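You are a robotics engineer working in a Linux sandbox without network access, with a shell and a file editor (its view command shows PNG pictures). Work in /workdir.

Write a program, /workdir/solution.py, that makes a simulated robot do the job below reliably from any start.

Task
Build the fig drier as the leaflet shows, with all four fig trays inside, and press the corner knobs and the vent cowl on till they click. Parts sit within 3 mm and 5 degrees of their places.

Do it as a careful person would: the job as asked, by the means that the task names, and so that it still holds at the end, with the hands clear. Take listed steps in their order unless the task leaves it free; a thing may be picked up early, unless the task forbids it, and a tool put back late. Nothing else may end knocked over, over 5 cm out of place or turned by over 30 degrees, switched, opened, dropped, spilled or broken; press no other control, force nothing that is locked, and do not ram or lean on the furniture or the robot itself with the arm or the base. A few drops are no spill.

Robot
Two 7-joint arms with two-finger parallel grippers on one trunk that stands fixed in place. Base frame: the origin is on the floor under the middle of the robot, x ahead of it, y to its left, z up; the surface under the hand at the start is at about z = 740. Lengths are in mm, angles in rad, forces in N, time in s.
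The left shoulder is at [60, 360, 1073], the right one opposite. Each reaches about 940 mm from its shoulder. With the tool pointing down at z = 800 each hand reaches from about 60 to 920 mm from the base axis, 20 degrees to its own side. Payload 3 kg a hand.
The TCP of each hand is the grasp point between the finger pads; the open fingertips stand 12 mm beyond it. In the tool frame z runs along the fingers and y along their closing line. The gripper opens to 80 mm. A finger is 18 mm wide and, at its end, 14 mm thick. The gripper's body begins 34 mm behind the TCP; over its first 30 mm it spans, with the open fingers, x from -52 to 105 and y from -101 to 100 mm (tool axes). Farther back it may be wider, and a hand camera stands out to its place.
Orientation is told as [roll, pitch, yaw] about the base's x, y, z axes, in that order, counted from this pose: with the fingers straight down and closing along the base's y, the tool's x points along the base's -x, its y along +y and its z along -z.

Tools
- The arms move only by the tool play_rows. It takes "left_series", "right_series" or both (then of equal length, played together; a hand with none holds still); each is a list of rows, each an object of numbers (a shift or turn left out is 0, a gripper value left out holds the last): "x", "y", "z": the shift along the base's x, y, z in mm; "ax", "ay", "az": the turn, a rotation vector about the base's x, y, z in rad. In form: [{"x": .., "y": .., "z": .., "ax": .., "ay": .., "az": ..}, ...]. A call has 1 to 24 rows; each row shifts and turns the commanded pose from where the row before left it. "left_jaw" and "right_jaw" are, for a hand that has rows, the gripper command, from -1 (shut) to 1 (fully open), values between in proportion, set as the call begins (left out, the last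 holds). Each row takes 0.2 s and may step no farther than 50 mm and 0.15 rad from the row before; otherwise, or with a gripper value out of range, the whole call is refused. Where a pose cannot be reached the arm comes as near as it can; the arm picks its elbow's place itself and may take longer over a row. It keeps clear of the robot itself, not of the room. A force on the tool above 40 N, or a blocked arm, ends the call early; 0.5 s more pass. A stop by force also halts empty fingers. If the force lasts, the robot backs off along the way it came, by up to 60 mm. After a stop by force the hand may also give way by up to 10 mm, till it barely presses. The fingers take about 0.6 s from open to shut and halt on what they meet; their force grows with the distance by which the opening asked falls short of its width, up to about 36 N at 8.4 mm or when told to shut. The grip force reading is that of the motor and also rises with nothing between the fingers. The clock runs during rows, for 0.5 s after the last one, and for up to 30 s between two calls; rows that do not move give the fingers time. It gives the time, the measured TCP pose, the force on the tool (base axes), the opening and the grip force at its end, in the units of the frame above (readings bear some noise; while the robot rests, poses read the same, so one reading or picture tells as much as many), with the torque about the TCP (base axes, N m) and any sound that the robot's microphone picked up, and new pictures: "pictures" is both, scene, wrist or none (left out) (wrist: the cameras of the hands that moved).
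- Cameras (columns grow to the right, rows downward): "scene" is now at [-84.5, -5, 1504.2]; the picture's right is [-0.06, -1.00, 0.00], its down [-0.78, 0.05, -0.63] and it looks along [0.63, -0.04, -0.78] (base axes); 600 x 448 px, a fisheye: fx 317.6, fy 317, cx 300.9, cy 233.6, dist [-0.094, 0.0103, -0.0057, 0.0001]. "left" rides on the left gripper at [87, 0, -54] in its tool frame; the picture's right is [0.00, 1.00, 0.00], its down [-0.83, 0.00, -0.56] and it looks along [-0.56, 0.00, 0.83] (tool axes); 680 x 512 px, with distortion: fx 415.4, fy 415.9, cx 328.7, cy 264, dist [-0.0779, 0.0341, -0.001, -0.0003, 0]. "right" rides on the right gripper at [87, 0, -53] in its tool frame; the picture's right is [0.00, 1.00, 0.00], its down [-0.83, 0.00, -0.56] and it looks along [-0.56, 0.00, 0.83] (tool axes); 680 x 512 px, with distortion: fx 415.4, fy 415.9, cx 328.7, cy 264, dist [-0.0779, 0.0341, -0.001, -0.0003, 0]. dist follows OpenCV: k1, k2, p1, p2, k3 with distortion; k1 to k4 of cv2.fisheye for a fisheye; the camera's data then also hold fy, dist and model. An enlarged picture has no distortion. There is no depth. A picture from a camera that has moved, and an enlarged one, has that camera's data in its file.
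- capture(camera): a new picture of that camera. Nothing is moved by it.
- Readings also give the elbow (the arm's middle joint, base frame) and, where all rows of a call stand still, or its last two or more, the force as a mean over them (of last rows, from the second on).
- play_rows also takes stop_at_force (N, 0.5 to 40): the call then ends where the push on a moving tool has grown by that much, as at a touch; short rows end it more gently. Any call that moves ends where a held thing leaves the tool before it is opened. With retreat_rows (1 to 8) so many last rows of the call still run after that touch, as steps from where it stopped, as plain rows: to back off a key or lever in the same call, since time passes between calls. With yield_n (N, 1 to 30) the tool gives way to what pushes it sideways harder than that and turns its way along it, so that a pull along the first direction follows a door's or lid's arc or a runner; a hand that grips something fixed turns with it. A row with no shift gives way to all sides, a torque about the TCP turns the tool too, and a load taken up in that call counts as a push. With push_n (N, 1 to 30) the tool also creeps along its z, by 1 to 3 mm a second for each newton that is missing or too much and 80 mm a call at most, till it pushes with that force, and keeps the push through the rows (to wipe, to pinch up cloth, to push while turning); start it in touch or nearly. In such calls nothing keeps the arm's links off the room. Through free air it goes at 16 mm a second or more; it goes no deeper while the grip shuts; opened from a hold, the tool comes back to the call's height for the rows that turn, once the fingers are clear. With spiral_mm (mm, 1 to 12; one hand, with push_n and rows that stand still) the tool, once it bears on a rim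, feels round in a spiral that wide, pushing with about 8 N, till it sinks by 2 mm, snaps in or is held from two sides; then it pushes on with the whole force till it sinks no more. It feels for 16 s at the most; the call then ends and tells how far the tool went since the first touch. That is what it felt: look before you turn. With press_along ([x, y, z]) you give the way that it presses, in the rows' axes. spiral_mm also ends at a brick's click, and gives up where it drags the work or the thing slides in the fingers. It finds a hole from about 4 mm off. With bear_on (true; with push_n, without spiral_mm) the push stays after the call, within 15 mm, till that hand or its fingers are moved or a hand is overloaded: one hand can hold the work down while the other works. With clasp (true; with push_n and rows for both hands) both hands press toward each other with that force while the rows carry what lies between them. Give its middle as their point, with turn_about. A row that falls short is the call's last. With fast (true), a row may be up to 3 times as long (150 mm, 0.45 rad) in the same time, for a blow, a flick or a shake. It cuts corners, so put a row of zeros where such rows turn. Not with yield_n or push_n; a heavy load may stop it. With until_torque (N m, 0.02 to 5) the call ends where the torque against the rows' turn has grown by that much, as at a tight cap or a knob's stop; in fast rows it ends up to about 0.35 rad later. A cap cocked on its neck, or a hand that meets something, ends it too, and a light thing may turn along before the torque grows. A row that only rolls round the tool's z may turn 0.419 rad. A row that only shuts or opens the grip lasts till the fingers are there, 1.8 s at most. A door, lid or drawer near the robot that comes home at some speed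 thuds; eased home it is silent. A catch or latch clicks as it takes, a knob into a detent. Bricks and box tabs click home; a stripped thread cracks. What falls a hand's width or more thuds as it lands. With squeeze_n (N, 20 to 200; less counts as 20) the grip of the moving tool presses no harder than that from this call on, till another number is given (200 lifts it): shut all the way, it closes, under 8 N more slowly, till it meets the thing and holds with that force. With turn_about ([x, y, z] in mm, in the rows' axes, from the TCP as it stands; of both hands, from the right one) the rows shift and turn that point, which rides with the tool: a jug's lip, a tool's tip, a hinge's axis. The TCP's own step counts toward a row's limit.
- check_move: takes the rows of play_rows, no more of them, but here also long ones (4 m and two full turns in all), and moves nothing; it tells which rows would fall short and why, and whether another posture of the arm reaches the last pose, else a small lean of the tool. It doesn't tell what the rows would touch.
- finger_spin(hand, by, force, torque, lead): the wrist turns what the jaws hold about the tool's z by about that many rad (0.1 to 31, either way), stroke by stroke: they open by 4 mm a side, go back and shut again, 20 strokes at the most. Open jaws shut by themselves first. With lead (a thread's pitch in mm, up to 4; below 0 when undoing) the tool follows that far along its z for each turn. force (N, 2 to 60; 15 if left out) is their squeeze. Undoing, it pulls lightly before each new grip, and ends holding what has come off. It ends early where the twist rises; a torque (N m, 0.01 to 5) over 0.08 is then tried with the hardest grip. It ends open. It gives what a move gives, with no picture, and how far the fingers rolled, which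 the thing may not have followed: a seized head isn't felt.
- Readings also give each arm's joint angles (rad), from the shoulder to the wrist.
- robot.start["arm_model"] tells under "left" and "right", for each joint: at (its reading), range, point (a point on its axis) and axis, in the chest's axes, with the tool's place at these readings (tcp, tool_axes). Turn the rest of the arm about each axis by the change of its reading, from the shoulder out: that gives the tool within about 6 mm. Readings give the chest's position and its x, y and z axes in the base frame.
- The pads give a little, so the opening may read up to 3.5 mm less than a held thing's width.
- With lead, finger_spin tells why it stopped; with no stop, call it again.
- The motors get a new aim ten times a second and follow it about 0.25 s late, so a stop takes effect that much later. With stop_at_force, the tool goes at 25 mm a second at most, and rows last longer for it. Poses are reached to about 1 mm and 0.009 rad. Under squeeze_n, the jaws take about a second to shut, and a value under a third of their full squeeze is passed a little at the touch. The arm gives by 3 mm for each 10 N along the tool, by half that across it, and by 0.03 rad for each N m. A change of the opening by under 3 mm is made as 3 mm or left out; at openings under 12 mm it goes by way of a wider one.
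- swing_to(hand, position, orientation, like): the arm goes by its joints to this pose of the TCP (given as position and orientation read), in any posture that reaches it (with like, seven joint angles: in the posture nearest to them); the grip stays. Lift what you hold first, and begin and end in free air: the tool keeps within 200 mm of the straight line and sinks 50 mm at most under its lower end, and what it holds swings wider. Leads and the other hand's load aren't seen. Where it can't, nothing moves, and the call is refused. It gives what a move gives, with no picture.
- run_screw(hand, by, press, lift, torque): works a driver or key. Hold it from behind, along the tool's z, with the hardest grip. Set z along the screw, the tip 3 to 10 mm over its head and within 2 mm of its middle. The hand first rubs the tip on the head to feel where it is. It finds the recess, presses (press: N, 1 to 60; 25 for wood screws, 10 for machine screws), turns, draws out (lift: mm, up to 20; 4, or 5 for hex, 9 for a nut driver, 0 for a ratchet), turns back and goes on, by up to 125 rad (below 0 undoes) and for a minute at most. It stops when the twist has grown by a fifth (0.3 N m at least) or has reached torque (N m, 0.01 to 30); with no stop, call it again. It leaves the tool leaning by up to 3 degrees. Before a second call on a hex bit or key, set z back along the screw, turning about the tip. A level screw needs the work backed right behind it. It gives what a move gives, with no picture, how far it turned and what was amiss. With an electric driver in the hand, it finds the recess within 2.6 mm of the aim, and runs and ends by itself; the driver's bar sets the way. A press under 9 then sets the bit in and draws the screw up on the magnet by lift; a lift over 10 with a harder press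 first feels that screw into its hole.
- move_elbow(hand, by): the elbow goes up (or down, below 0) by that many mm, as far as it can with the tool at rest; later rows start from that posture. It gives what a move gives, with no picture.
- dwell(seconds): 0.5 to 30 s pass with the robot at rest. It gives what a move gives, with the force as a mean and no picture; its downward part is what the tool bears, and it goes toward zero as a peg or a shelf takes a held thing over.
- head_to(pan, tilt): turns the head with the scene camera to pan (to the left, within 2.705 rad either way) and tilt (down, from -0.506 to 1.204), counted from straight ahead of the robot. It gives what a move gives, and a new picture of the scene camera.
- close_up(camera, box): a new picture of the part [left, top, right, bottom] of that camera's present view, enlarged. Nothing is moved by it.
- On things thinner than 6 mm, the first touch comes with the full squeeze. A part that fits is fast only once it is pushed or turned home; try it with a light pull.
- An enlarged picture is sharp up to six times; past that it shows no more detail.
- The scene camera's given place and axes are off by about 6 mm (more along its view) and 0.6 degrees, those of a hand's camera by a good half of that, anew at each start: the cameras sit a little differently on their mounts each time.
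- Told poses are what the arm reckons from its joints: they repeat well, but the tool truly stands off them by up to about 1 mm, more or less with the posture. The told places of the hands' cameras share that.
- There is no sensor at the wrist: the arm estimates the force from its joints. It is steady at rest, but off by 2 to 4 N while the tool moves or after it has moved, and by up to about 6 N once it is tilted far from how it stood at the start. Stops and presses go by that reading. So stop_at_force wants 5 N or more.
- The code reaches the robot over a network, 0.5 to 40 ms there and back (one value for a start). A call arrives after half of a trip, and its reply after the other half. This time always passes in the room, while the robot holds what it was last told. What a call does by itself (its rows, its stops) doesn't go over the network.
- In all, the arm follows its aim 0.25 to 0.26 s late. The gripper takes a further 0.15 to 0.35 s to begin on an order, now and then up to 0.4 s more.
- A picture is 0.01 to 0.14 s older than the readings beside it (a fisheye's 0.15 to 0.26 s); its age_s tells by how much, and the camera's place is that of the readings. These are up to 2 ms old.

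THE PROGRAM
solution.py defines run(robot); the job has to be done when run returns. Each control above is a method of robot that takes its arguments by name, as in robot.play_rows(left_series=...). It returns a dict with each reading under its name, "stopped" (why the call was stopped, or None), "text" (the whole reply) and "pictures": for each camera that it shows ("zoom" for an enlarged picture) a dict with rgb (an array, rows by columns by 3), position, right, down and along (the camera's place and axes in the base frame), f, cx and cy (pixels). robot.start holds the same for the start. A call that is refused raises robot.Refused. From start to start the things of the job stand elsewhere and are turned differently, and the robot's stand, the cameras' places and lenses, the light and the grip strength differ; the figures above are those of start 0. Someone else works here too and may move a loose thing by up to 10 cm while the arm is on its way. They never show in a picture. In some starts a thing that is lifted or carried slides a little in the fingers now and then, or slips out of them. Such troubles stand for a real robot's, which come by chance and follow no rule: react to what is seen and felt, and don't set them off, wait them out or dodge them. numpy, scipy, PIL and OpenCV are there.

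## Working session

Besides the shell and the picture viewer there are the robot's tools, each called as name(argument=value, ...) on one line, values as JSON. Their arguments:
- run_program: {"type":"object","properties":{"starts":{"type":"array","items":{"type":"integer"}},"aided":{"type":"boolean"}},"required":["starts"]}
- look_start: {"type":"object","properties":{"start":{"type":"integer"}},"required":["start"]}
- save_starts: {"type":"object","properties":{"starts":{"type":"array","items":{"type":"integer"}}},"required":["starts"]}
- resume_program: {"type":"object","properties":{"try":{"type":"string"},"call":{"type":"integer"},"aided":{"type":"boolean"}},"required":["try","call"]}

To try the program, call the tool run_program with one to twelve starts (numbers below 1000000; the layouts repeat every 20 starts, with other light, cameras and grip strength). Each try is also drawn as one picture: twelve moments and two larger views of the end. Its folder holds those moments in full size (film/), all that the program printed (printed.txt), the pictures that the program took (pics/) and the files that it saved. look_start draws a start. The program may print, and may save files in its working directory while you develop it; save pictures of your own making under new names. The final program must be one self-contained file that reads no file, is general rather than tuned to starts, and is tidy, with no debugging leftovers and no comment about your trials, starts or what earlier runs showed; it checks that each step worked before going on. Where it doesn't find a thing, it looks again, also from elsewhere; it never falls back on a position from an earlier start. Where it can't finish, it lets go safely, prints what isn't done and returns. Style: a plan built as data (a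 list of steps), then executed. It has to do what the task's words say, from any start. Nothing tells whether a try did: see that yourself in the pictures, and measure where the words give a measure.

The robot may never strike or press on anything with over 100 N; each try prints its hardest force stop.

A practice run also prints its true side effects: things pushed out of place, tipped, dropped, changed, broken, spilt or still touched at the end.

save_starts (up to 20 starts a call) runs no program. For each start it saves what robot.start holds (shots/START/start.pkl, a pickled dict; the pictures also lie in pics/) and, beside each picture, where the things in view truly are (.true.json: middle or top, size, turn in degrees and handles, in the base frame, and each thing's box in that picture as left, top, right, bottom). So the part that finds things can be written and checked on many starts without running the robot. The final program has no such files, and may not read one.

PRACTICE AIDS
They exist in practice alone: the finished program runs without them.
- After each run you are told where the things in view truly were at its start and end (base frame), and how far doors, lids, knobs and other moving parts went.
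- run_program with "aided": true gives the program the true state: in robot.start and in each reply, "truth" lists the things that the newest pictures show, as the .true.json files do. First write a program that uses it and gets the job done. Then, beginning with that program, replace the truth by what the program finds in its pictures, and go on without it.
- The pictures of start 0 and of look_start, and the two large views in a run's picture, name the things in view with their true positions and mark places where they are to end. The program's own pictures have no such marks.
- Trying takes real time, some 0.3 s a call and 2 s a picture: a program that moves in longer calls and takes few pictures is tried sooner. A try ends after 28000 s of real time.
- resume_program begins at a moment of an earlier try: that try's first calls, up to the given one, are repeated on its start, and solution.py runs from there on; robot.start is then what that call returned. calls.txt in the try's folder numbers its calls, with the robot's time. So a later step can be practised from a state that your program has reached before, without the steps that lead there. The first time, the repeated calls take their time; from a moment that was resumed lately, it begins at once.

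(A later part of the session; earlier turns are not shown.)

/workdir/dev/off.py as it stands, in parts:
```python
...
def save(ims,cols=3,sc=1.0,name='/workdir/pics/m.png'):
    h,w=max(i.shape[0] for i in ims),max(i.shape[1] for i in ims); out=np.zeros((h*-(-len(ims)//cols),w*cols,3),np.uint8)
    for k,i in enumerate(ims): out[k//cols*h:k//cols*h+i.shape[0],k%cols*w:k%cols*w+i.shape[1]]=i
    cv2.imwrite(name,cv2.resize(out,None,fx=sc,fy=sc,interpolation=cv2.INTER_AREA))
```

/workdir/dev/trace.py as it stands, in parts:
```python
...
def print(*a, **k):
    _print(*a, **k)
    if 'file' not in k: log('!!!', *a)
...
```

View /workdir/runs/059_start203/film.png

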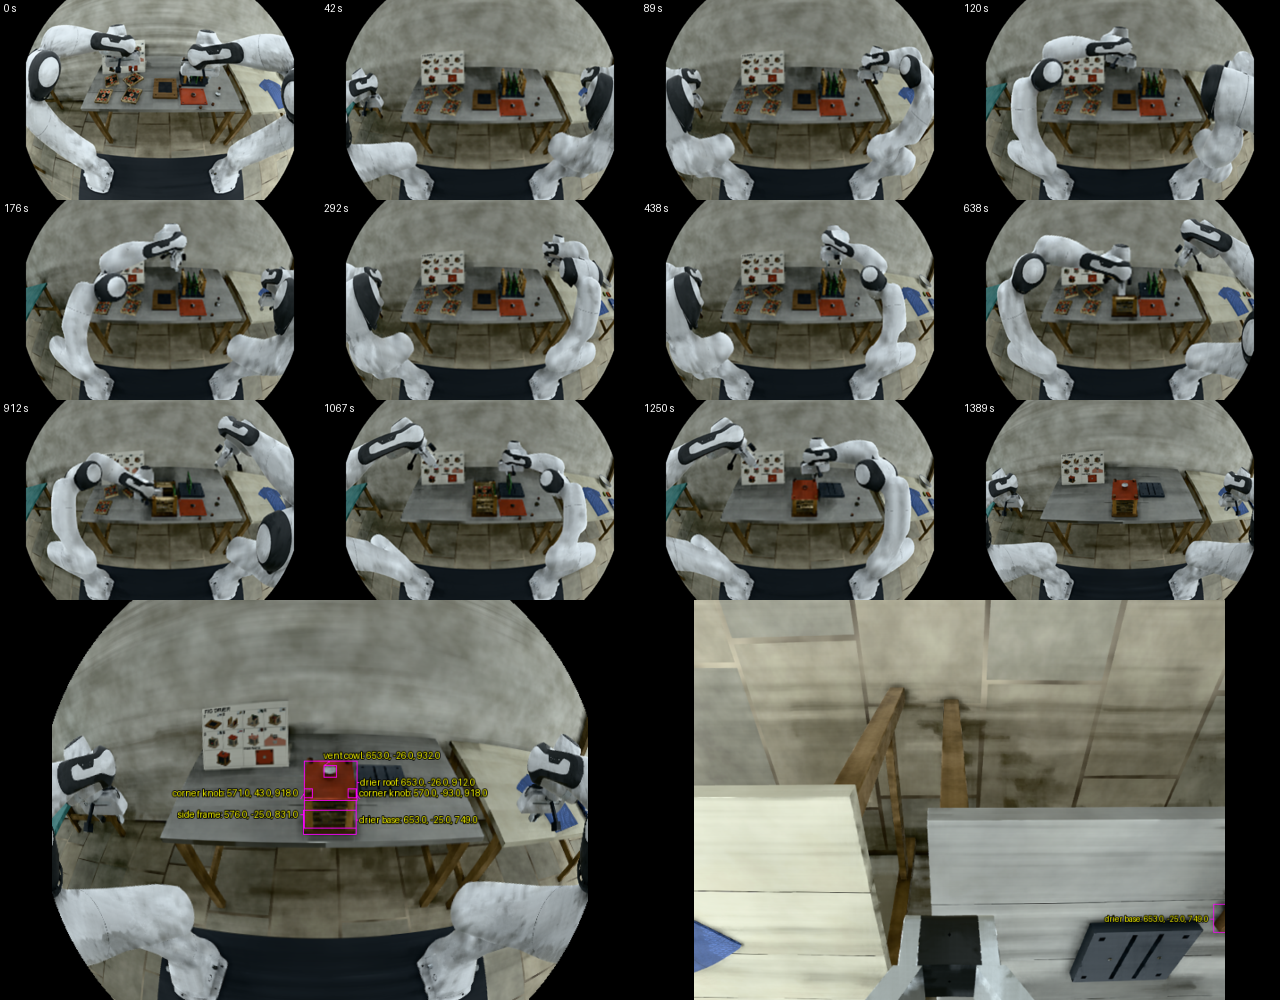

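View /workdir/runs/059_start205/film.png

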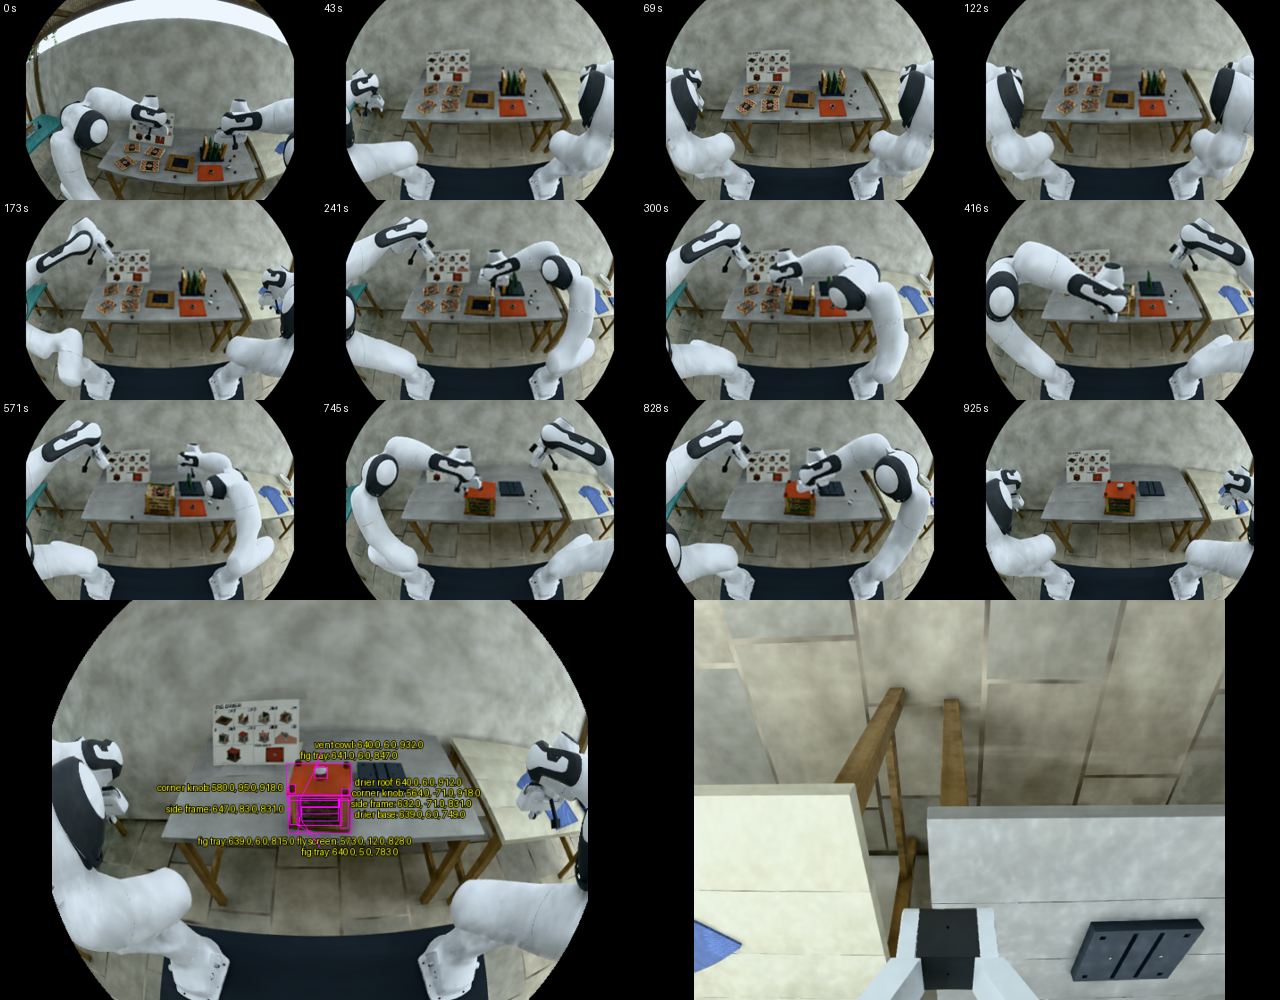

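View /workdir/runs/059_start204/film.png

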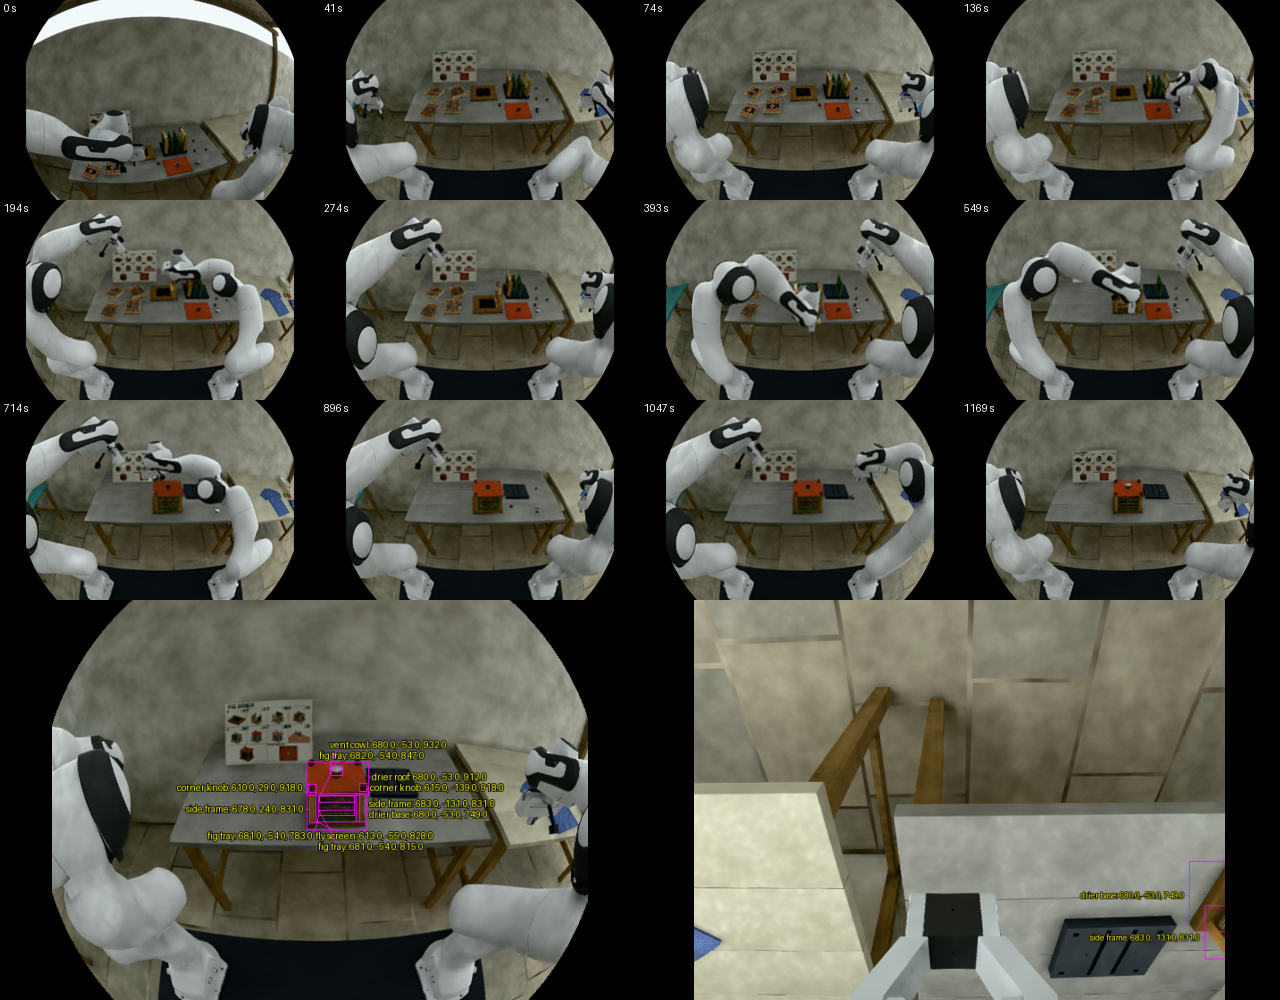

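run_program(starts=[210,211,212,213,214,215,216,217,218,219])

```text
start 210: the program ran to its end; ended at 737 s after 531 calls; force stops 0; side effects: none; picture: runs/060_start210/film.png
truly, at the start (base frame, mm): drier base middle [791.0, 110.0, 749.0], turned -4.0 degrees; side frame middle [835.0, -86.0, 835.0], turned 90.0 degrees; side frame middle [835.0, -234.0, 835.0], turned -90.0 degrees; fly screen middle [835.0, -130.0, 815.0], turned 0.0 degrees; fly screen middle [835.0, -180.0, 815.0], turned 0.0 degrees; fig tray middle [628.0, 323.0, 749.0], turned -26.0 degrees; fig tray middle [611.0, 510.0, 749.0], turned 104.0 degrees; fig tray middle [844.0, 341.0, 749.0], turned -87.0 degrees; fig tray middle [824.0, 537.0, 749.0], turned -57.0 degrees; drier roof middle [634.0, -170.0, 752.0], turned -87.0 degrees; corner knob middle [637.0, -347.0, 750.0], turned -68.0 degrees; corner knob middle [828.0, -332.0, 750.0], turned 22.0 degrees; corner knob middle [781.0, -335.0, 750.0], turned -162.0 degrees; corner knob middle [671.0, -401.0, 750.0], turned -142.0 degrees; vent cowl middle [828.0, -399.0, 758.0], turned -22.0 degrees
truly, at the end (base frame, mm): drier base middle [634.0, 60.0, 749.0], turned -4.0 degrees; side frame middle [557.0, 66.0, 831.0], turned 176.0 degrees; side frame middle [711.0, 55.0, 831.0], turned -4.0 degrees; fly screen middle [639.0, 127.0, 828.0], turned -4.0 degrees; fly screen middle [629.0, -7.0, 828.0], turned -4.0 degrees; fig tray middle [634.0, 60.0, 783.0], turned -4.0 degrees; fig tray middle [633.0, 61.0, 847.0], turned -4.0 degrees; fig tray middle [634.0, 60.0, 815.0], turned 176.0 degrees; fig tray middle [635.0, 60.0, 879.0], turned 176.0 degrees; drier roof middle [634.0,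 60.0, 912.0], turned -4.0 degrees; corner knob middle [722.0, 122.0, 918.0], turned -31.0 degrees; corner knob middle [546.0, -2.0, 918.0], turned 99.0 degrees; corner knob middle [712.0, -13.0, 918.0], turned -145.0 degrees; corner knob middle [556.0, 134.0, 918.0], turned -104.0 degrees; vent cowl middle [634.0, 60.0, 932.0], turned 28.0 degrees
The fig drier is built.

start 211: the program ran to its end; ended at 928 s after 652 calls; force stops 0; side effects: none; picture: runs/060_start211/film.png
truly, at the start (base frame, mm): drier base middle [779.0, 99.0, 749.0], turned -87.0 degrees; side frame middle [835.0, -86.0, 835.0], turned 90.0 degrees; side frame middle [835.0, -234.0, 835.0], turned -90.0 degrees; fly screen middle [835.0, -130.0, 815.0], turned 0.0 degrees; fly screen middle [835.0, -180.0, 815.0], turned 0.0 degrees; fig tray middle [625.0, 357.0, 749.0], turned -124.0 degrees; fig tray middle [626.0, 550.0, 749.0], turned -26.0 degrees; fig tray middle [853.0, 328.0, 749.0], turned 137.0 degrees; fig tray middle [854.0, 595.0, 749.0], turned 119.0 degrees; drier roof middle [650.0, -148.0, 752.0], turned -88.0 degrees; corner knob middle [927.0, -348.0, 750.0], turned 116.0 degrees; corner knob middle [762.0, -334.0, 750.0], turned -147.0 degrees; corner knob middle [626.0, -442.0, 750.0], turned -136.0 degrees; corner knob middle [625.0, -369.0, 750.0], turned -58.0 degrees; vent cowl middle [564.0, -327.0, 758.0], turned -55.0 degrees
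truly, at the end (base frame, mm): drier base middle [618.0, 79.0, 749.0], turned -88.0 degrees; side frame middle [616.0, 156.0, 831.0], turned 92.0 degrees; side frame middle [622.0, 2.0, 831.0], turned -88.0 degrees; fly screen middle [552.0, 77.0, 828.0], turned 92.0 degrees; fig tray middle [618.0, 79.0, 783.0], turned 92.0 degrees; fig tray middle [619.0, 80.0, 847.0], turned -88.0 degrees; fig tray middle [619.0, 80.0, 815.0], turned 92.0 degrees; fig tray middle [618.0, 79.0, 879.0], turned 92.0 degrees; drier roof middle [619.0, 79.0, 912.0], turned -88.0 degrees; corner knob middle [548.0, 161.0, 918.0], turned -108.0 degrees; corner knob middle [554.0, -7.0, 918.0], turned -101.0 degrees; corner knob middle [684.0, 165.0, 918.0], turned -11.0 degrees; vent cowl middle [619.0, 79.0, 932.0], turned -25.0 degrees
draw the base within reach: the corner knob is not where it was
The fig drier is built.

start 212: the program ran to its end; ended at 1353 s after 790 calls; force stops 0; side effects: none; picture: runs/060_start212/film.png
truly, at the start (base frame, mm): drier base middle [792.0, -1.0, 749.0], turned -91.0 degrees; side frame middle [835.0, -186.0, 835.0], turned 90.0 degrees; side frame middle [835.0, -334.0, 835.0], turned -90.0 degrees; fly screen middle [835.0, -230.0, 815.0], turned 0.0 degrees; fly screen middle [835.0, -280.0, 815.0], turned 0.0 degrees; fig tray middle [671.0, 240.0, 749.0], turned -93.0 degrees; fig tray middle [646.0, 429.0, 749.0], turned 153.0 degrees; fig tray middle [594.0, -31.0, 749.0], turned -84.0 degrees; fig tray middle [825.0, 415.0, 749.0], turned 99.0 degrees; drier roof middle [625.0, -243.0, 752.0], turned -94.0 degrees; corner knob middle [855.0, -142.0, 750.0], turned -80.0 degrees; corner knob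 middle [601.0, -389.0, 750.0], turned 172.0 degrees; corner knob middle [764.0, -563.0, 750.0], turned 121.0 degrees; corner knob middle [742.0, -394.0, 750.0], turned 171.0 degrees; vent cowl middle [772.0, -484.0, 758.0], turned 130.0 degrees
truly, at the end (base frame, mm): drier base middle [628.0, 23.0, 749.0], turned -95.0 degrees; side frame middle [635.0, 100.0, 831.0], turned 85.0 degrees; side frame middle [622.0, -55.0, 831.0], turned -95.0 degrees; fly screen middle [561.0, 28.0, 828.0], turned 85.0 degrees; fig tray middle [629.0, 23.0, 783.0], turned -95.0 degrees; fig tray middle [629.0, 22.0, 815.0], turned 85.0 degrees; fig tray middle [628.0, 21.0, 879.0], turned -95.0 degrees; fig tray middle [628.0, 22.0, 847.0], turned 85.0 degrees; drier roof middle [628.0, 23.0, 912.0], turned -95.0 degrees; corner knob middle [689.0, -67.0, 918.0], turned 106.0 degrees; corner knob middle [568.0, 112.0, 918.0], turned -148.0 degrees; corner knob middle [553.0, -56.0, 918.0], turned 179.0 degrees; corner knob middle [704.0, 101.0, 918.0], turned 177.0 degrees; vent cowl middle [628.0, 23.0, 932.0], turned -80.0 degrees
clear a place to build at: the fig tray is not where it was
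press the vent cowl on till it clicks: the vent cowl slipped out of the fingers
The fig drier is built.

start 213: the program ran to its end; ended at 811 s after 573 calls; force stops 0; side effects: none; picture: runs/060_start213/film.png
truly, at the start (base frame, mm): drier base middle [767.0, 49.0, 749.0], turned -86.0 degrees; side frame middle [835.0, -136.0, 835.0], turned 90.0 degrees; side frame middle [835.0, -284.0, 835.0], turned -90.0 degrees; fly screen middle [835.0, -180.0, 815.0], turned 0.0 degrees; fly screen middle [835.0, -230.0, 815.0], turned 0.0 degrees; fig tray middle [605.0, 268.0, 749.0], turned -80.0 degrees; fig tray middle [589.0, 481.0, 749.0], turned 91.0 degrees; fig tray middle [790.0, 266.0, 749.0], turned -83.0 degrees; fig tray middle [778.0, 494.0, 749.0], turned -59.0 degrees; drier roof middle [636.0, -235.0, 752.0], turned -91.0 degrees; corner knob middle [773.0, -377.0, 750.0], turned 41.0 degrees; corner knob middle [627.0, -5.0, 750.0], turned -96.0 degrees; corner knob middle [713.0, -489.0, 750.0], turned 144.0 degrees; corner knob middle [615.0, -486.0, 750.0], turned 115.0 degrees; vent cowl middle [652.0, -390.0, 758.0], turned -135.0 degrees
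truly, at the end (base frame, mm): drier base middle [636.0, 10.0, 749.0], turned -86.0 degrees; side frame middle [632.0, 87.0, 831.0], turned 94.0 degrees; side frame middle [641.0, -68.0, 831.0], turned -86.0 degrees; fly screen middle [569.0, 5.0, 828.0], turned 93.0 degrees; fig tray middle [637.0, 10.0, 783.0], turned -87.0 degrees; fig tray middle [636.0, 9.0, 879.0], turned -87.0 degrees; fig tray middle [637.0, 9.0, 815.0], turned -87.0 degrees; fig tray middle [636.0, 9.0, 847.0], turned -87.0 degrees; drier roof middle [637.0, 10.0, 912.0], turned -87.0 degrees; corner knob middle [699.0, 98.0, 918.0], turned 68.0 degrees; corner knob middle [563.0, 89.0, 918.0], turned -76.0 degrees; corner knob middle [709.0, -69.0, 918.0], turned 180.0 degrees; corner knob middle [573.0, -79.0, 918.0], turned 168.0 degrees; vent cowl middle [637.0, 10.0, 932.0], turned -103.0 degrees
The fig drier is built.

start 214: the program ran to its end; ended at 794 s after 565 calls; force stops 0; side effects: none; picture: runs/060_start214/film.png
truly, at the start (base frame, mm): drier base middle [777.0, 44.0, 749.0], turned 179.0 degrees; side frame middle [835.0, -136.0, 835.0], turned 90.0 degrees; side frame middle [835.0, -284.0, 835.0], turned -90.0 degrees; fly screen middle [835.0, -180.0, 815.0], turned 0.0 degrees; fly screen middle [835.0, -230.0, 815.0], turned 0.0 degrees; fig tray middle [590.0, 239.0, 749.0], turned 86.0 degrees; fig tray middle [623.0, 463.0, 749.0], turned 151.0 degrees; fig tray middle [819.0, 270.0, 749.0], turned -108.0 degrees; fig tray middle [828.0, 492.0, 749.0], turned -7.0 degrees; drier roof middle [642.0, -221.0, 752.0], turned -92.0 degrees; corner knob middle [763.0, -375.0, 750.0], turned 179.0 degrees; corner knob middle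 [643.0, -398.0, 750.0], turned -42.0 degrees; corner knob middle [713.0, -402.0, 750.0], turned 68.0 degrees; corner knob middle [559.0, -449.0, 750.0], turned 137.0 degrees; vent cowl middle [844.0, -387.0, 758.0], turned 98.0 degrees
truly, at the end (base frame, mm): drier base middle [619.0, 15.0, 749.0], turned 180.0 degrees; side frame middle [542.0, 16.0, 831.0], turned 179.0 degrees; side frame middle [696.0, 15.0, 831.0], turned -1.0 degrees; fly screen middle [620.0, 83.0, 828.0], turned 0.0 degrees; fig tray middle [618.0, 15.0, 783.0], turned 180.0 degrees; fig tray middle [619.0, 16.0, 847.0], turned -180.0 degrees; fig tray middle [619.0, 16.0, 815.0], turned 180.0 degrees; fig tray middle [618.0, 16.0, 879.0], turned 180.0 degrees; drier roof middle [619.0, 15.0, 912.0], turned 0.0 degrees; corner knob middle [702.0, -53.0, 918.0], turned -158.0 degrees; corner knob middle [703.0, 83.0, 918.0], turned 9.0 degrees; corner knob middle [536.0, 84.0, 918.0], turned 108.0 degrees; corner knob middle [534.0, -52.0, 918.0], turned 173.0 degrees; vent cowl middle [619.0, 15.0, 932.0], turned 135.0 degrees
slide the back screen down: the fly screen slipped out of the fingers
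The fig drier is built.

start 215: the program ran to its end; ended at 829 s after 570 calls; force stops 0; side effects: none; picture: runs/060_start215/film.png
truly, at the start (base frame, mm): drier base middle [771.0, 49.0, 749.0], turned -89.0 degrees; side frame middle [835.0, -136.0, 835.0], turned 90.0 degrees; side frame middle [835.0, -284.0, 835.0], turned -90.0 degrees; fly screen middle [835.0, -180.0, 815.0], turned 0.0 degrees; fly screen middle [835.0, -230.0, 815.0], turned 0.0 degrees; fig tray middle [627.0, 307.0, 749.0], turned -60.0 degrees; fig tray middle [626.0, 550.0, 749.0], turned -49.0 degrees; fig tray middle [861.0, 266.0, 749.0], turned -89.0 degrees; fig tray middle [856.0, 447.0, 749.0], turned -71.0 degrees; drier roof middle [621.0, -200.0, 752.0], turned -94.0 degrees; corner knob middle [636.0, -7.0, 750.0], turned -165.0 degrees; corner knob middle [709.0, -492.0, 750.0], turned 155.0 degrees; corner knob middle [590.0, -466.0, 750.0], turned -45.0 degrees; corner knob middle [636.0, -358.0, 750.0], turned -101.0 degrees; vent cowl middle [657.0, -426.0, 758.0], turned 33.0 degrees
truly, at the end (base frame, mm): drier base middle [623.0, 30.0, 749.0], turned -90.0 degrees; side frame middle [623.0, 108.0, 831.0], turned 90.0 degrees; side frame middle [624.0, -48.0, 831.0], turned -90.0 degrees; fly screen middle [556.0, 30.0, 828.0], turned 90.0 degrees; fly screen middle [690.0, 31.0, 828.0], turned 90.0 degrees; fig tray middle [624.0, 29.0, 783.0], turned -90.0 degrees; fig tray middle [624.0, 29.0, 879.0], turned -90.0 degrees; fig tray middle [624.0, 29.0, 815.0], turned -90.0 degrees; fig tray middle [623.0, 31.0, 847.0], turned -90.0 degrees; drier roof middle [624.0, 31.0, 912.0], turned -90.0 degrees; corner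 knob middle [555.0, 114.0, 918.0], turned -165.0 degrees; corner knob middle [556.0, -54.0, 918.0], turned -8.0 degrees; corner knob middle [691.0, 114.0, 918.0], turned -59.0 degrees; vent cowl middle [624.0, 31.0, 932.0], turned 64.0 degrees
The fig drier is built.

start 216: the program ran to its end; ended at 800 s after 583 calls; force stops 0; side effects: none; picture: runs/060_start216/film.png
truly, at the start (base frame, mm): drier base middle [698.0, 100.0, 749.0], turned -175.0 degrees; side frame middle [835.0, -86.0, 835.0], turned 90.0 degrees; side frame middle [835.0, -234.0, 835.0], turned -90.0 degrees; fly screen middle [835.0, -130.0, 815.0], turned 0.0 degrees; fly screen middle [835.0, -180.0, 815.0], turned 0.0 degrees; fig tray middle [616.0, 337.0, 749.0], turned 165.0 degrees; fig tray middle [609.0, 509.0, 749.0], turned -100.0 degrees; fig tray middle [806.0, 343.0, 749.0], turned -110.0 degrees; fig tray middle [782.0, 579.0, 749.0], turned 177.0 degrees; drier roof middle [640.0, -144.0, 752.0], turned -79.0 degrees; corner knob middle [903.0, -319.0, 750.0], turned 86.0 degrees; corner knob middle [662.0, -367.0, 750.0], turned -12.0 degrees; corner knob middle [534.0, 6.0, 750.0], turned 135.0 degrees; corner knob middle [585.0, -303.0, 750.0], turned -148.0 degrees; vent cowl middle [761.0, -342.0, 758.0], turned 51.0 degrees
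truly, at the end (base frame, mm): drier base middle [631.0, 81.0, 749.0], turned -175.0 degrees; side frame middle [554.0, 74.0, 831.0], turned -175.0 degrees; side frame middle [708.0, 89.0, 831.0], turned 5.0 degrees; fly screen middle [625.0, 148.0, 828.0], turned 5.0 degrees; fig tray middle [632.0, 82.0, 783.0], turned -174.0 degrees; fig tray middle [631.0, 82.0, 847.0], turned -175.0 degrees; fig tray middle [631.0, 82.0, 815.0], turned -175.0 degrees; fig tray middle [632.0, 82.0, 879.0], turned -175.0 degrees; drier roof middle [631.0, 81.0, 912.0], turned 5.0 degrees; corner knob middle [555.0, 6.0, 918.0], turned 111.0 degrees; corner knob middle [542.0, 141.0, 918.0], turned 36.0 degrees; corner knob middle [721.0, 22.0, 918.0], turned 139.0 degrees; corner knob middle [708.0, 157.0, 918.0], turned -116.0 degrees; vent cowl middle [631.0, 81.0, 932.0], turned 79.0 degrees
The fig drier is built.

start 217: the program ran to its end; ended at 895 s after 610 calls; force stops 0; side effects: none; picture: runs/060_start217/film.png
truly, at the start (base frame, mm): drier base middle [814.0, 107.0, 749.0], turned -91.0 degrees; side frame middle [835.0, -86.0, 835.0], turned 90.0 degrees; side frame middle [835.0, -234.0, 835.0], turned -90.0 degrees; fly screen middle [835.0, -130.0, 815.0], turned 0.0 degrees; fly screen middle [835.0, -180.0, 815.0], turned 0.0 degrees; fig tray middle [632.0, 161.0, 749.0], turned -1.0 degrees; fig tray middle [643.0, 590.0, 749.0], turned -71.0 degrees; fig tray middle [793.0, 316.0, 749.0], turned -76.0 degrees; fig tray middle [860.0, 502.0, 749.0], turned -70.0 degrees; drier roof middle [621.0, -128.0, 752.0], turned -83.0 degrees; corner knob middle [685.0, -480.0, 750.0], turned -1.0 degrees; corner knob middle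 [617.0, 56.0, 750.0], turned -88.0 degrees; corner knob middle [606.0, -345.0, 750.0], turned -26.0 degrees; corner knob middle [750.0, -368.0, 750.0], turned 55.0 degrees; vent cowl middle [662.0, -312.0, 758.0], turned 177.0 degrees
truly, at the end (base frame, mm): drier base middle [603.0, 107.0, 749.0], turned -95.0 degrees; side frame middle [610.0, 184.0, 831.0], turned 85.0 degrees; side frame middle [597.0, 30.0, 831.0], turned -95.0 degrees; fly screen middle [536.0, 113.0, 828.0], turned 85.0 degrees; fig tray middle [604.0, 109.0, 847.0], turned 85.0 degrees; fig tray middle [603.0, 108.0, 879.0], turned 85.0 degrees; fig tray middle [603.0, 108.0, 783.0], turned -95.0 degrees; fig tray middle [604.0, 109.0, 815.0], turned -95.0 degrees; drier roof middle [603.0, 108.0, 912.0], turned -95.0 degrees; corner knob middle [543.0, 196.0, 918.0], turned -82.0 degrees; corner knob middle [678.0, 185.0, 918.0], turned 10.0 degrees; corner knob middle [528.0, 30.0, 918.0], turned 90.0 degrees; vent cowl middle [603.0, 108.0, 932.0], turned -150.0 degrees
The fig drier is built.

start 218: the program ran to its end; ended at 868 s after 607 calls; force stops 0; side effects: none; picture: runs/060_start218/film.png
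truly, at the start (base frame, mm): drier base middle [793.0, 50.0, 749.0], turned 180.0 degrees; side frame middle [835.0, -136.0, 835.0], turned 90.0 degrees; side frame middle [835.0, -284.0, 835.0], turned -90.0 degrees; fly screen middle [835.0, -180.0, 815.0], turned 0.0 degrees; fly screen middle [835.0, -230.0, 815.0], turned 0.0 degrees; fig tray middle [600.0, 162.0, 749.0], turned -93.0 degrees; fig tray middle [637.0, 476.0, 749.0], turned 56.0 degrees; fig tray middle [835.0, 301.0, 749.0], turned -107.0 degrees; fig tray middle [824.0, 532.0, 749.0], turned -78.0 degrees; drier roof middle [640.0, -178.0, 752.0], turned -94.0 degrees; corner knob middle [565.0, -454.0, 750.0], turned 121.0 degrees; corner knob middle [631.0, -364.0, 750.0], turned -103.0 degrees; corner knob middle [884.0, -407.0, 750.0], turned -34.0 degrees; corner knob middle [626.0, -312.0, 750.0], turned 180.0 degrees; vent cowl middle [669.0, -435.0, 758.0], turned 109.0 degrees
truly, at the end (base frame, mm): drier base middle [669.0, 49.0, 749.0], turned -180.0 degrees; side frame middle [592.0, 49.0, 831.0], turned 180.0 degrees; side frame middle [746.0, 49.0, 831.0], turned 0.0 degrees; fly screen middle [669.0, 117.0, 828.0], turned 0.0 degrees; fig tray middle [669.0, 50.0, 783.0], turned 0.0 degrees; fig tray middle [670.0, 50.0, 847.0], turned 0.0 degrees; fig tray middle [669.0, 50.0, 815.0], turned 180.0 degrees; fig tray middle [668.0, 49.0, 879.0], turned 180.0 degrees; drier roof middle [669.0, 49.0, 912.0], turned 0.0 degrees; corner knob middle [586.0, 117.0, 918.0], turned -166.0 degrees; corner knob middle [752.0, -19.0, 918.0], turned -75.0 degrees; corner knob middle [586.0, -19.0, 918.0], turned -5.0 degrees; corner knob middle [753.0, 117.0, 918.0], turned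 -125.0 degrees; vent cowl middle [669.0, 49.0, 932.0], turned 139.0 degrees
press corner knob 3 on till it clicks: the corner knob is not where it was
press corner knob 4 on till it clicks: the corner knob slipped out of the fingers
The fig drier is built.

start 219: the program ran to its end; ended at 784 s after 567 calls; force stops 0; side effects: none; picture: runs/060_start219/film.png
truly, at the start (base frame, mm): drier base middle [669.0, -55.0, 749.0], turned -90.0 degrees; side frame middle [835.0, -236.0, 835.0], turned 90.0 degrees; side frame middle [835.0, -384.0, 835.0], turned -90.0 degrees; fly screen middle [835.0, -280.0, 815.0], turned 0.0 degrees; fly screen middle [835.0, -330.0, 815.0], turned 0.0 degrees; fig tray middle [645.0, 181.0, 749.0], turned -96.0 degrees; fig tray middle [625.0, 429.0, 749.0], turned 104.0 degrees; fig tray middle [841.0, 173.0, 749.0], turned -94.0 degrees; fig tray middle [868.0, 393.0, 749.0], turned -4.0 degrees; drier roof middle [634.0, -285.0, 752.0], turned -90.0 degrees; corner knob middle [597.0, -424.0, 750.0], turned 50.0 degrees; corner knob middle [522.0, -330.0, 750.0], turned -130.0 degrees; corner knob middle [718.0, -451.0, 750.0], turned -47.0 degrees; corner knob middle [657.0, -603.0, 750.0], turned 142.0 degrees; vent cowl middle [749.0, -552.0, 758.0], turned 58.0 degrees
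truly, at the end (base frame, mm): drier base middle [669.0, -55.0, 749.0], turned -90.0 degrees; side frame middle [669.0, 22.0, 831.0], turned 90.0 degrees; side frame middle [669.0, -133.0, 831.0], turned -90.0 degrees; fly screen middle [736.0, -54.0, 828.0], turned 90.0 degrees; fly screen middle [602.0, -55.0, 828.0], turned 90.0 degrees; fig tray middle [670.0, -55.0, 783.0], turned -90.0 degrees; fig tray middle [670.0, -55.0, 847.0], turned 90.0 degrees; fig tray middle [670.0, -55.0, 815.0], turned -90.0 degrees; fig tray middle [670.0, -54.0, 879.0], turned -90.0 degrees; drier roof middle [669.0, -55.0, 912.0], turned -90.0 degrees; corner knob middle [737.0, 29.0, 918.0], turned 83.0 degrees; corner knob middle [601.0, 28.0, 918.0], turned -100.0 degrees; corner knob middle [601.0, -139.0, 918.0], turned -16.0 degrees; vent cowl middle [669.0, -55.0, 932.0], turned 108.0 degrees
The fig drier is built.
```

```bash
cd /workdir && ls runs/060_start211 runs/060_start211/film && ls runs/060_start211/pics | tail -12 && ls runs/060_start211/pics | wc -l && tail -25 runs/060_start211/calls.txt | cut -c1-200
```

```text
runs/060_start211:
calls.txt
film
film.png
pics
printed.txt
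solution.py

runs/060_start211/film:
00_0s.png
01_44s.png
02_68s.png
03_116s.png
04_168s.png
05_211s.png
06_296s.png
07_382s.png
08_528s.png
09_723s.png
10_802s.png
11_928s.png
668_zoom.json
668_zoom.png
673_zoom.json
673_zoom.png
681_zoom.json
681_zoom.png
682_zoom.json
682_zoom.png
685_zoom.json
685_zoom.png
686_zoom.json
686_zoom.png
328
628 896.5 s play_rows
629 897.6 s play_rows
630 901.4 s play_rows
631 901.4 s close_up
632 901.4 s close_up
633 902.5 s play_rows
634 904.2 s play_rows
635 904.2 s close_up
636 904.2 s close_up
637 905.5 s play_rows
638 906.8 s play_rows
639 907.9 s play_rows
640 908.6 s play_rows
641 910.1 s play_rows
642 910.8 s play_rows
643 911.5 s play_rows
644 913.4 s play_rows
645 914.5 s play_rows
646 915.6 s play_rows
647 916.7 s play_rows
648 917.8 s play_rows
649 919.1 s play_rows
650 922.0 s play_rows
651 926.8 s play_rows
652 928.3 s move_elbow
```

```bash
cd /workdir && grep -n "^def \|^class \|^PLAN\|^    def " solution.py | tail -80; sed -n '/^PLAN/,$p' solution.py | head -150
```

```text
1364:    def blockers(self, part, pose):
1368:    def sight(self, arm, part):
1384:    def visit(self, arm, part, yaw=0.0):
1403:    def overlook(self, arm, holder, yaw=0.0):
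1407:    def locate(self, arm, holder):
1424:    def fit_load(self, arm, views):
1430:    def sight_load(self, arm):
1436:    def examine_load(self, arm):
1451:    def measure(self, arm, part):
1503:    def views_around(self, point, radius):
1515:    def may_lie(self, part, pose):
1522:    def inspect(self, part, guess):
1548:    def recover(self, part):
1572:    def find(self, kind):
1581:    def calibrate_hand(self, arm, part):
1606:    def calibrate_head(self, views, known):
1638:class Hold:
1646:    def hand(self):
1651:def landing(kind, grip):
1662:class Handler(Scout):
1665:    def __init__(self, robot):
1671:    def holds(arm, part, place, grips):
1676:    def drop_under(self, part, hand):
1681:    def cost(self, hold):
1687:    def rough_holds(self, arm, part):
1704:    def all_holds(self, part):
1709:    def is_clear_hold(self, hold, points, margin):
1713:    def is_open(self, hold, margin=3.0):
1716:    def open_holds(self, holds):
1724:    def close_on(self, arm, part, grip):
1746:    def pick(self, hold):
1764:    def pick_leaning_screen(self, part):
1788:    def put_down(self, arm, pose):
1798:    def free_spots(self, part, keep_off):
1816:    def landing_at(self, spot, arm, part, grip):
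1824:    def shift(self, part, spots):
1836:    def put_back(self, arm):
1848:    def meetings(self, giver, kind, held, grip):
1864:    def hand_over(self, giver, grip, pose):
1889:class Builder(Handler):
1892:    def __init__(self, robot):
1898:    def look_round(self):
1902:    def calibrate(self, hand, kind):
1910:    def take_stock(self):
1921:    def placings(self, arm, kind, seat, grip, spare=6.0, base=None):
1933:    def best_hold(self, kind, places, seat):
1943:    def routes(self, giver, kind, held, seat, passes):
1951:    def pass_on(self, arm, seat):
1961:    def bring_nearer(self, part, seat):
1974:    def fetch(self, kind, seat):
1987:    def take(self, kind, seat):
2002:    def is_workable(self, base, spare):
2009:    def track(self, *stops):
2014:    def in_the_way(self, stops, spare):
2025:    def last_chances(self):
2033:    def choose_site(self):
2056:    def is_handy(self, part, place, site):
2063:    def move_aside(self, part, track):
2066:    def make_room(self, track):
2078:    def gather(self, *stops):
2087:    def clear_site(self, landmark=None):
2103:    def draw_base(self, frame, stop):
2129:    def site_base(self, seat):
2142:    def line_up(self, arm, seat):
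2159:    def engage(self, arm, seat):
2174:    def shift_to(self, arm, pose):
2178:    def stand_in(self, arm, seat):
2200:    def slide_in(self, arm, seat):
2213:    def set_on(self, arm, seat):
2233:    def seating(self, part, seat):
2237:    def lacks(self, part, seat):
2245:    def behind_tray(self, seat, distance, height=0.0):
2251:    def push_tray(self, part, seat):
2270:    def press_on(self, part):
2291:    def build_in(self, kind, seat, put_in):
2312:    def empty_hands(self):
2317:    def finish(self):
2326:PLAN = [
2348:def carry_out(builder, name, action, *arguments):
2361:def run(robot):
PLAN = [
    ("find the parts", Builder.look_round),
    ("calibrate the right hand's camera", Builder.calibrate, "right", ROOFS),
    ("calibrate the left hand's camera", Builder.calibrate, "left", TRAYS),
    ("take stock of the parts", Builder.take_stock),
    ("clear a place to build at", Builder.clear_site),
    ("peg the nearer side frame into the base", Builder.build_in, FRAMES, NEAR_SEAT, Builder.stand_in),
    ("draw the base within reach", Builder.site_base, NEAR_SEAT),
    ("peg the other side frame into the base", Builder.build_in, FRAMES, FAR_SEAT, Builder.stand_in),
    ("bring out the parts that the drier would hide", Builder.gather),
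    ("slide the back screen down", Builder.build_in, SCREENS, BACK_SEAT, Builder.stand_in),
    *((f"slide fig tray {number} in", Builder.build_in, TRAYS, seat, Builder.slide_in)
      for number, seat in enumerate(TRAY_SEATS, 1)),
    ("slide the front screen down", Builder.build_in, SCREENS, FRONT_SEAT, Builder.stand_in),
    ("set the roof on the pegs", Builder.build_in, ROOFS, ROOF_SEAT, Builder.stand_in),
    *((f"press corner knob {number} on till it clicks", Builder.build_in, KNOBS, seat, Builder.set_on)
      for number, seat in enumerate(KNOB_SEATS, 1)),
    ("press the vent cowl on till it clicks", Builder.build_in, COWLS, COWL_SEAT, Builder.set_on),
    CLEAR_AWAY,
]


def carry_out(builder, name, action, *arguments):
    """Tries a step a few times; returns whether it was done."""
    tries = knocks = 0
    while tries < TRIES and knocks < MOST_KNOCKS:
        try:
            action(builder, *arguments)
            return True
        except (Setback, builder.robot.Refused) as trouble:
            print(f"{name}: {trouble}")
            tries, knocks = tries + 1, knocks + isinstance(trouble, Knock)
    return False


def run(robot):
    builder = Builder(robot)
    for number, step in enumerate(PLAN):
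        if not carry_out(builder, *step):
            carry_out(builder, *CLEAR_AWAY)
            print("Not done: " + "; ".join(name for name, *_ in PLAN[number:]))
            return
    print("The fig drier is built.")
```

```bash
cd /workdir && cat > dev/endsheet.py <<'EOF'
import glob, sys
from PIL import Image, ImageDraw
import numpy as np
folders = sorted(glob.glob('runs/059_start*') + glob.glob('runs/060_start*'))
def sheet(folders, out):
    tiles = []
    for f in folders:
        last = sorted(glob.glob(f + '/film/11_*.png'))[-1]
        im = Image.open(last).convert('RGB')
        a = np.asarray(im).astype(int)
        red = (a[..., 0] > 1.7 * a[..., 1]) & (a[..., 0] > 1.9 * a[..., 2]) & (a[..., 0] > 70)
        h, w = red.shape
        red[:, :int(w * .42)] = False; red[:, int(w * .7):] = False; red[int(h * .6):] = False
        ys, xs = np.nonzero(red)
        cx, cy = int(np.median(xs)), int(np.median(ys)) + 16
        t = im.crop((cx - 56, cy - 56, cx + 56, cy + 56)).resize((336, 336), Image.LANCZOS)
        ImageDraw.Draw(t).text((4, 4), f[-3:], fill=(255, 255, 0))
        tiles.append(t)
    s = Image.new('RGB', (336 * 5, 336 * 2))
    for i, t in enumerate(tiles):
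        s.paste(t, (336 * (i % 5), 336 * (i // 5)))
    s.save(out)
sheet(folders[:10], 'dev/end_059.png'); sheet(folders[10:], 'dev/end_060.png')
print(Image.open(sorted(glob.glob(folders[0] + '/film/11_*.png'))[-1]).size)
EOF
python3 dev/endsheet.py; sed -n 2176,2325p solution.py
```

```text
(640, 400)
        return (self.base.pose @ pose - arm.held())[:3, 3]

    def stand_in(self, arm, seat):
        """Lowers a side frame, a screen or the roof into its seat and lets go."""
        part, pose = arm.load, self.engage(arm, seat)
        for _ in range(4):
            if part.kind is SCREENS:
                arm.settle(raised(self.base.pose @ pose, -self.shift_to(arm, pose)[2]) @ inverse(arm.lie))
            above_trays = self.base.pose[2, 3] + TRAY_SEATS[-1][2, 3] + TRAY_HEIGHT + FINGERTIP + 7
            depth = self.shift_to(arm, pose)[2] - 1.0
            if seat is FRONT_SEAT:
                depth = max(depth, above_trays - arm.pose[2, 3])
            if not arm.feel((0, 0, depth), 10, stride=4):
                break
            self.measure(arm, part)
            if self.lacks(part, seat) < 5:
                break
        else:
            arm.go(self.overhead(arm, arm.pose), stride=10)
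            raise Setback(f"the {part.kind.name} jams")
        arm.let_go().pose = self.base.pose @ pose
        arm.lift(30)
        self.measure(arm, part)

    def slide_in(self, arm, seat):
        """Slides a tray in on its runners as far as the hand goes and lets go."""
        self.engage(arm, seat)
        if arm.feel(self.shift_to(arm, raised(seat @ TRAYS.last, 4)), 8, stride=5):
            if np.linalg.norm(self.shift_to(arm, seat @ TRAYS.last)) > 8:
                arm.go(at(*self.shift_to(arm, seat @ TRAYS.entries[0][0] @ at(y=22))) @ arm.pose, stride=10)
                raise Setback("the tray catches on the frames")
        arm.feel((0, 0, self.shift_to(arm, seat)[2]), 6, stride=1.5)
        part = arm.let_go()
        part.pose = self.base.pose @ seat @ at(y=(inverse(self.base.pose) @ part.pose)[1, 3])
        arm.lift(18)
        arm.go(self.behind_tray(seat, self.lacks(part, seat) + 8, 18), stride=20)

    def set_on(self, arm, seat):
        """Sets a knob on its peg or the cowl in its collar and lets go."""
        arm.clicked = False
        pose = self.engage(arm, seat)
        for force in (6, 14):
            arm.feel((0, 0, self.shift_to(arm, pose)[2] + 1.0), force, stride=1.5)
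            if force > 6:
                self.measure(arm, arm.load)
            if self.shift_to(arm, pose)[2] > -5.5:
                break
        else:  # it would fall off
            arm.lift(20)
            self.put_back(arm)
            raise Setback("it sticks on the way in")
        part = arm.let_go()
        part.pose, part.clicked = self.base.pose @ raised(pose, 2), arm.clicked
        arm.go(backed(arm.pose, 30), stride=10)

    # Bringing it home

    def seating(self, part, seat):
        """Of the poses on the base in which a part fills the seat, the one nearest to its own."""
        return min(part.kind.spun(seat), key=lambda pose: misfit_of(self.base.pose @ pose, part.pose)[1])

    def lacks(self, part, seat):
        """How far a part still has to go into the seat; without end if it is not on its way in."""
        kind, on_base, pose = part.kind, inverse(self.base.pose) @ part.pose, self.seating(part, seat)
        x, y, z = moved(on_base, kind.top) - moved(pose, kind.top)
        across, along, most = (z, y, 60) if kind is TRAYS else (y, z, 12)
        straight = tilt_of(on_base) < 0.15 if kind.round else misfit_of(on_base, pose)[1] < 0.08
        return along if straight and math.hypot(x, across) < 4 and -4 < along < most else math.inf

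    def behind_tray(self, seat, distance, height=0.0):
        """The left hand's pose with the back of an open finger at a tray that stands out this far."""
        poses = [self.base.pose @ seat @ at(0, distance + TRAY_DEPTH / 2 + FINGER_BACK, TRAY_HEIGHT + height, yaw)
                 for yaw in (0, math.pi)]
        return min(poses, key=lambda pose: abs(self.left.roll(pose)))

    def push_tray(self, part, seat):
        """Pushes a tray that lies on its runners to the middle, the last few millimetres by sight."""
        arm, out, inward = self.left, self.lacks(part, seat), -self.base.pose[:3, 1]
        self.travel(arm, self.behind_tray(seat, out + 8, 18))
        arm.set_jaws(80)
        arm.settle(self.behind_tray(seat, out + 6))
        stride = out + 2.5
        for _ in range(4):
            arm.feel(stride * inward, 8, stride=4)
            reached = (self.behind_tray(seat, 0) - arm.pose)[:3, 3] @ inward
            part.pose = self.base.pose @ seat @ at(y=min(reached, out))
            self.measure(arm, part)
            out = self.lacks(part, seat)
            stride = out + 0.5
            if not 0.4 < out < 10:
                break
        back = at(*(-5 * inward)) @ arm.pose
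        arm.go(back, raised(back, 60), stride=15)

    def press_on(self, part):
        """Presses the shut fingertips on the top of a part: firmly where it is to click."""
        top, points = moved(part.pose, part.kind.top), self.obstacles(part)
        options = [(arm, at(*top, yaw_of(arm.pose) + turn) @ pitched(lean) @ at(-7 * np.sign(lean), 0, FINGERTIP + 4))
                   for arm in self.arms for turn in turns(12) for lean in (0, 0.15, -0.15, 0.3, -0.3)]
        for arm, pose in sorted(options, key=lambda option: 200 * tilt_of(option[1])
                                + misfit_of(option[1], option[0].pose) @ (1, 50)):
            if arm.reaches(raised(pose, 15), 3) and self.is_clear(arm, pose, 0, points):
                break
        else:
            raise Setback(f"the {part.kind.name} cannot be reached")
        self.travel(arm, raised(pose, 12))
        arm.set_jaws(0)
        arm.settle(raised(pose, 6))
        arm.feel((0, 0, -25), 6, stride=2)
        arm.lift(arm.press(28 if part.kind.round else 8) + 25)
        part.clicked = part.kind.round and arm.clicked
        if not part.clicked:
            arm.set_jaws(80)
            self.measure(arm, part)

    def build_in(self, kind, seat, put_in):
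        """Puts a part in its seat, unless it is there already, brings it home and returns it."""
        self.find(kind)
        part = next((part for part in self.standing() if part.kind is kind and not part.doubts
                     and self.lacks(part, seat) < math.inf), None)
        if part is None:
            arm = self.take(kind, seat)
            part = arm.load
            put_in(self, arm, seat)
        for count in range(4):
            lack = self.lacks(part, seat)
            if part.clicked or ((count > 1 and lack < 0.8) if kind.round else lack < 1.7):
                part.holder, part.seat, part.stray = self.base, self.seating(part, seat), False
                part.pose = self.base.pose @ part.seat
                return part
            if lack == math.inf:
                break
            self.push_tray(part, seat) if kind is TRAYS else self.press_on(part)
        part.stray, part.doubts, part.lost = True, 1, bool(kind.marks)
        raise Setback(f"the {kind.name} does not sit in its place")

    def empty_hands(self):
        for arm in self.arms:
            if arm.load:
                self.put_back(arm)

    def finish(self):
        self.empty_hands()
        self.park()


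# ---------------------------------------------------------------- the plan

TRIES, MOST_KNOCKS = 10, 3  # in one step
CLEAR_AWAY = ("take the hands clear", Builder.finish)
```

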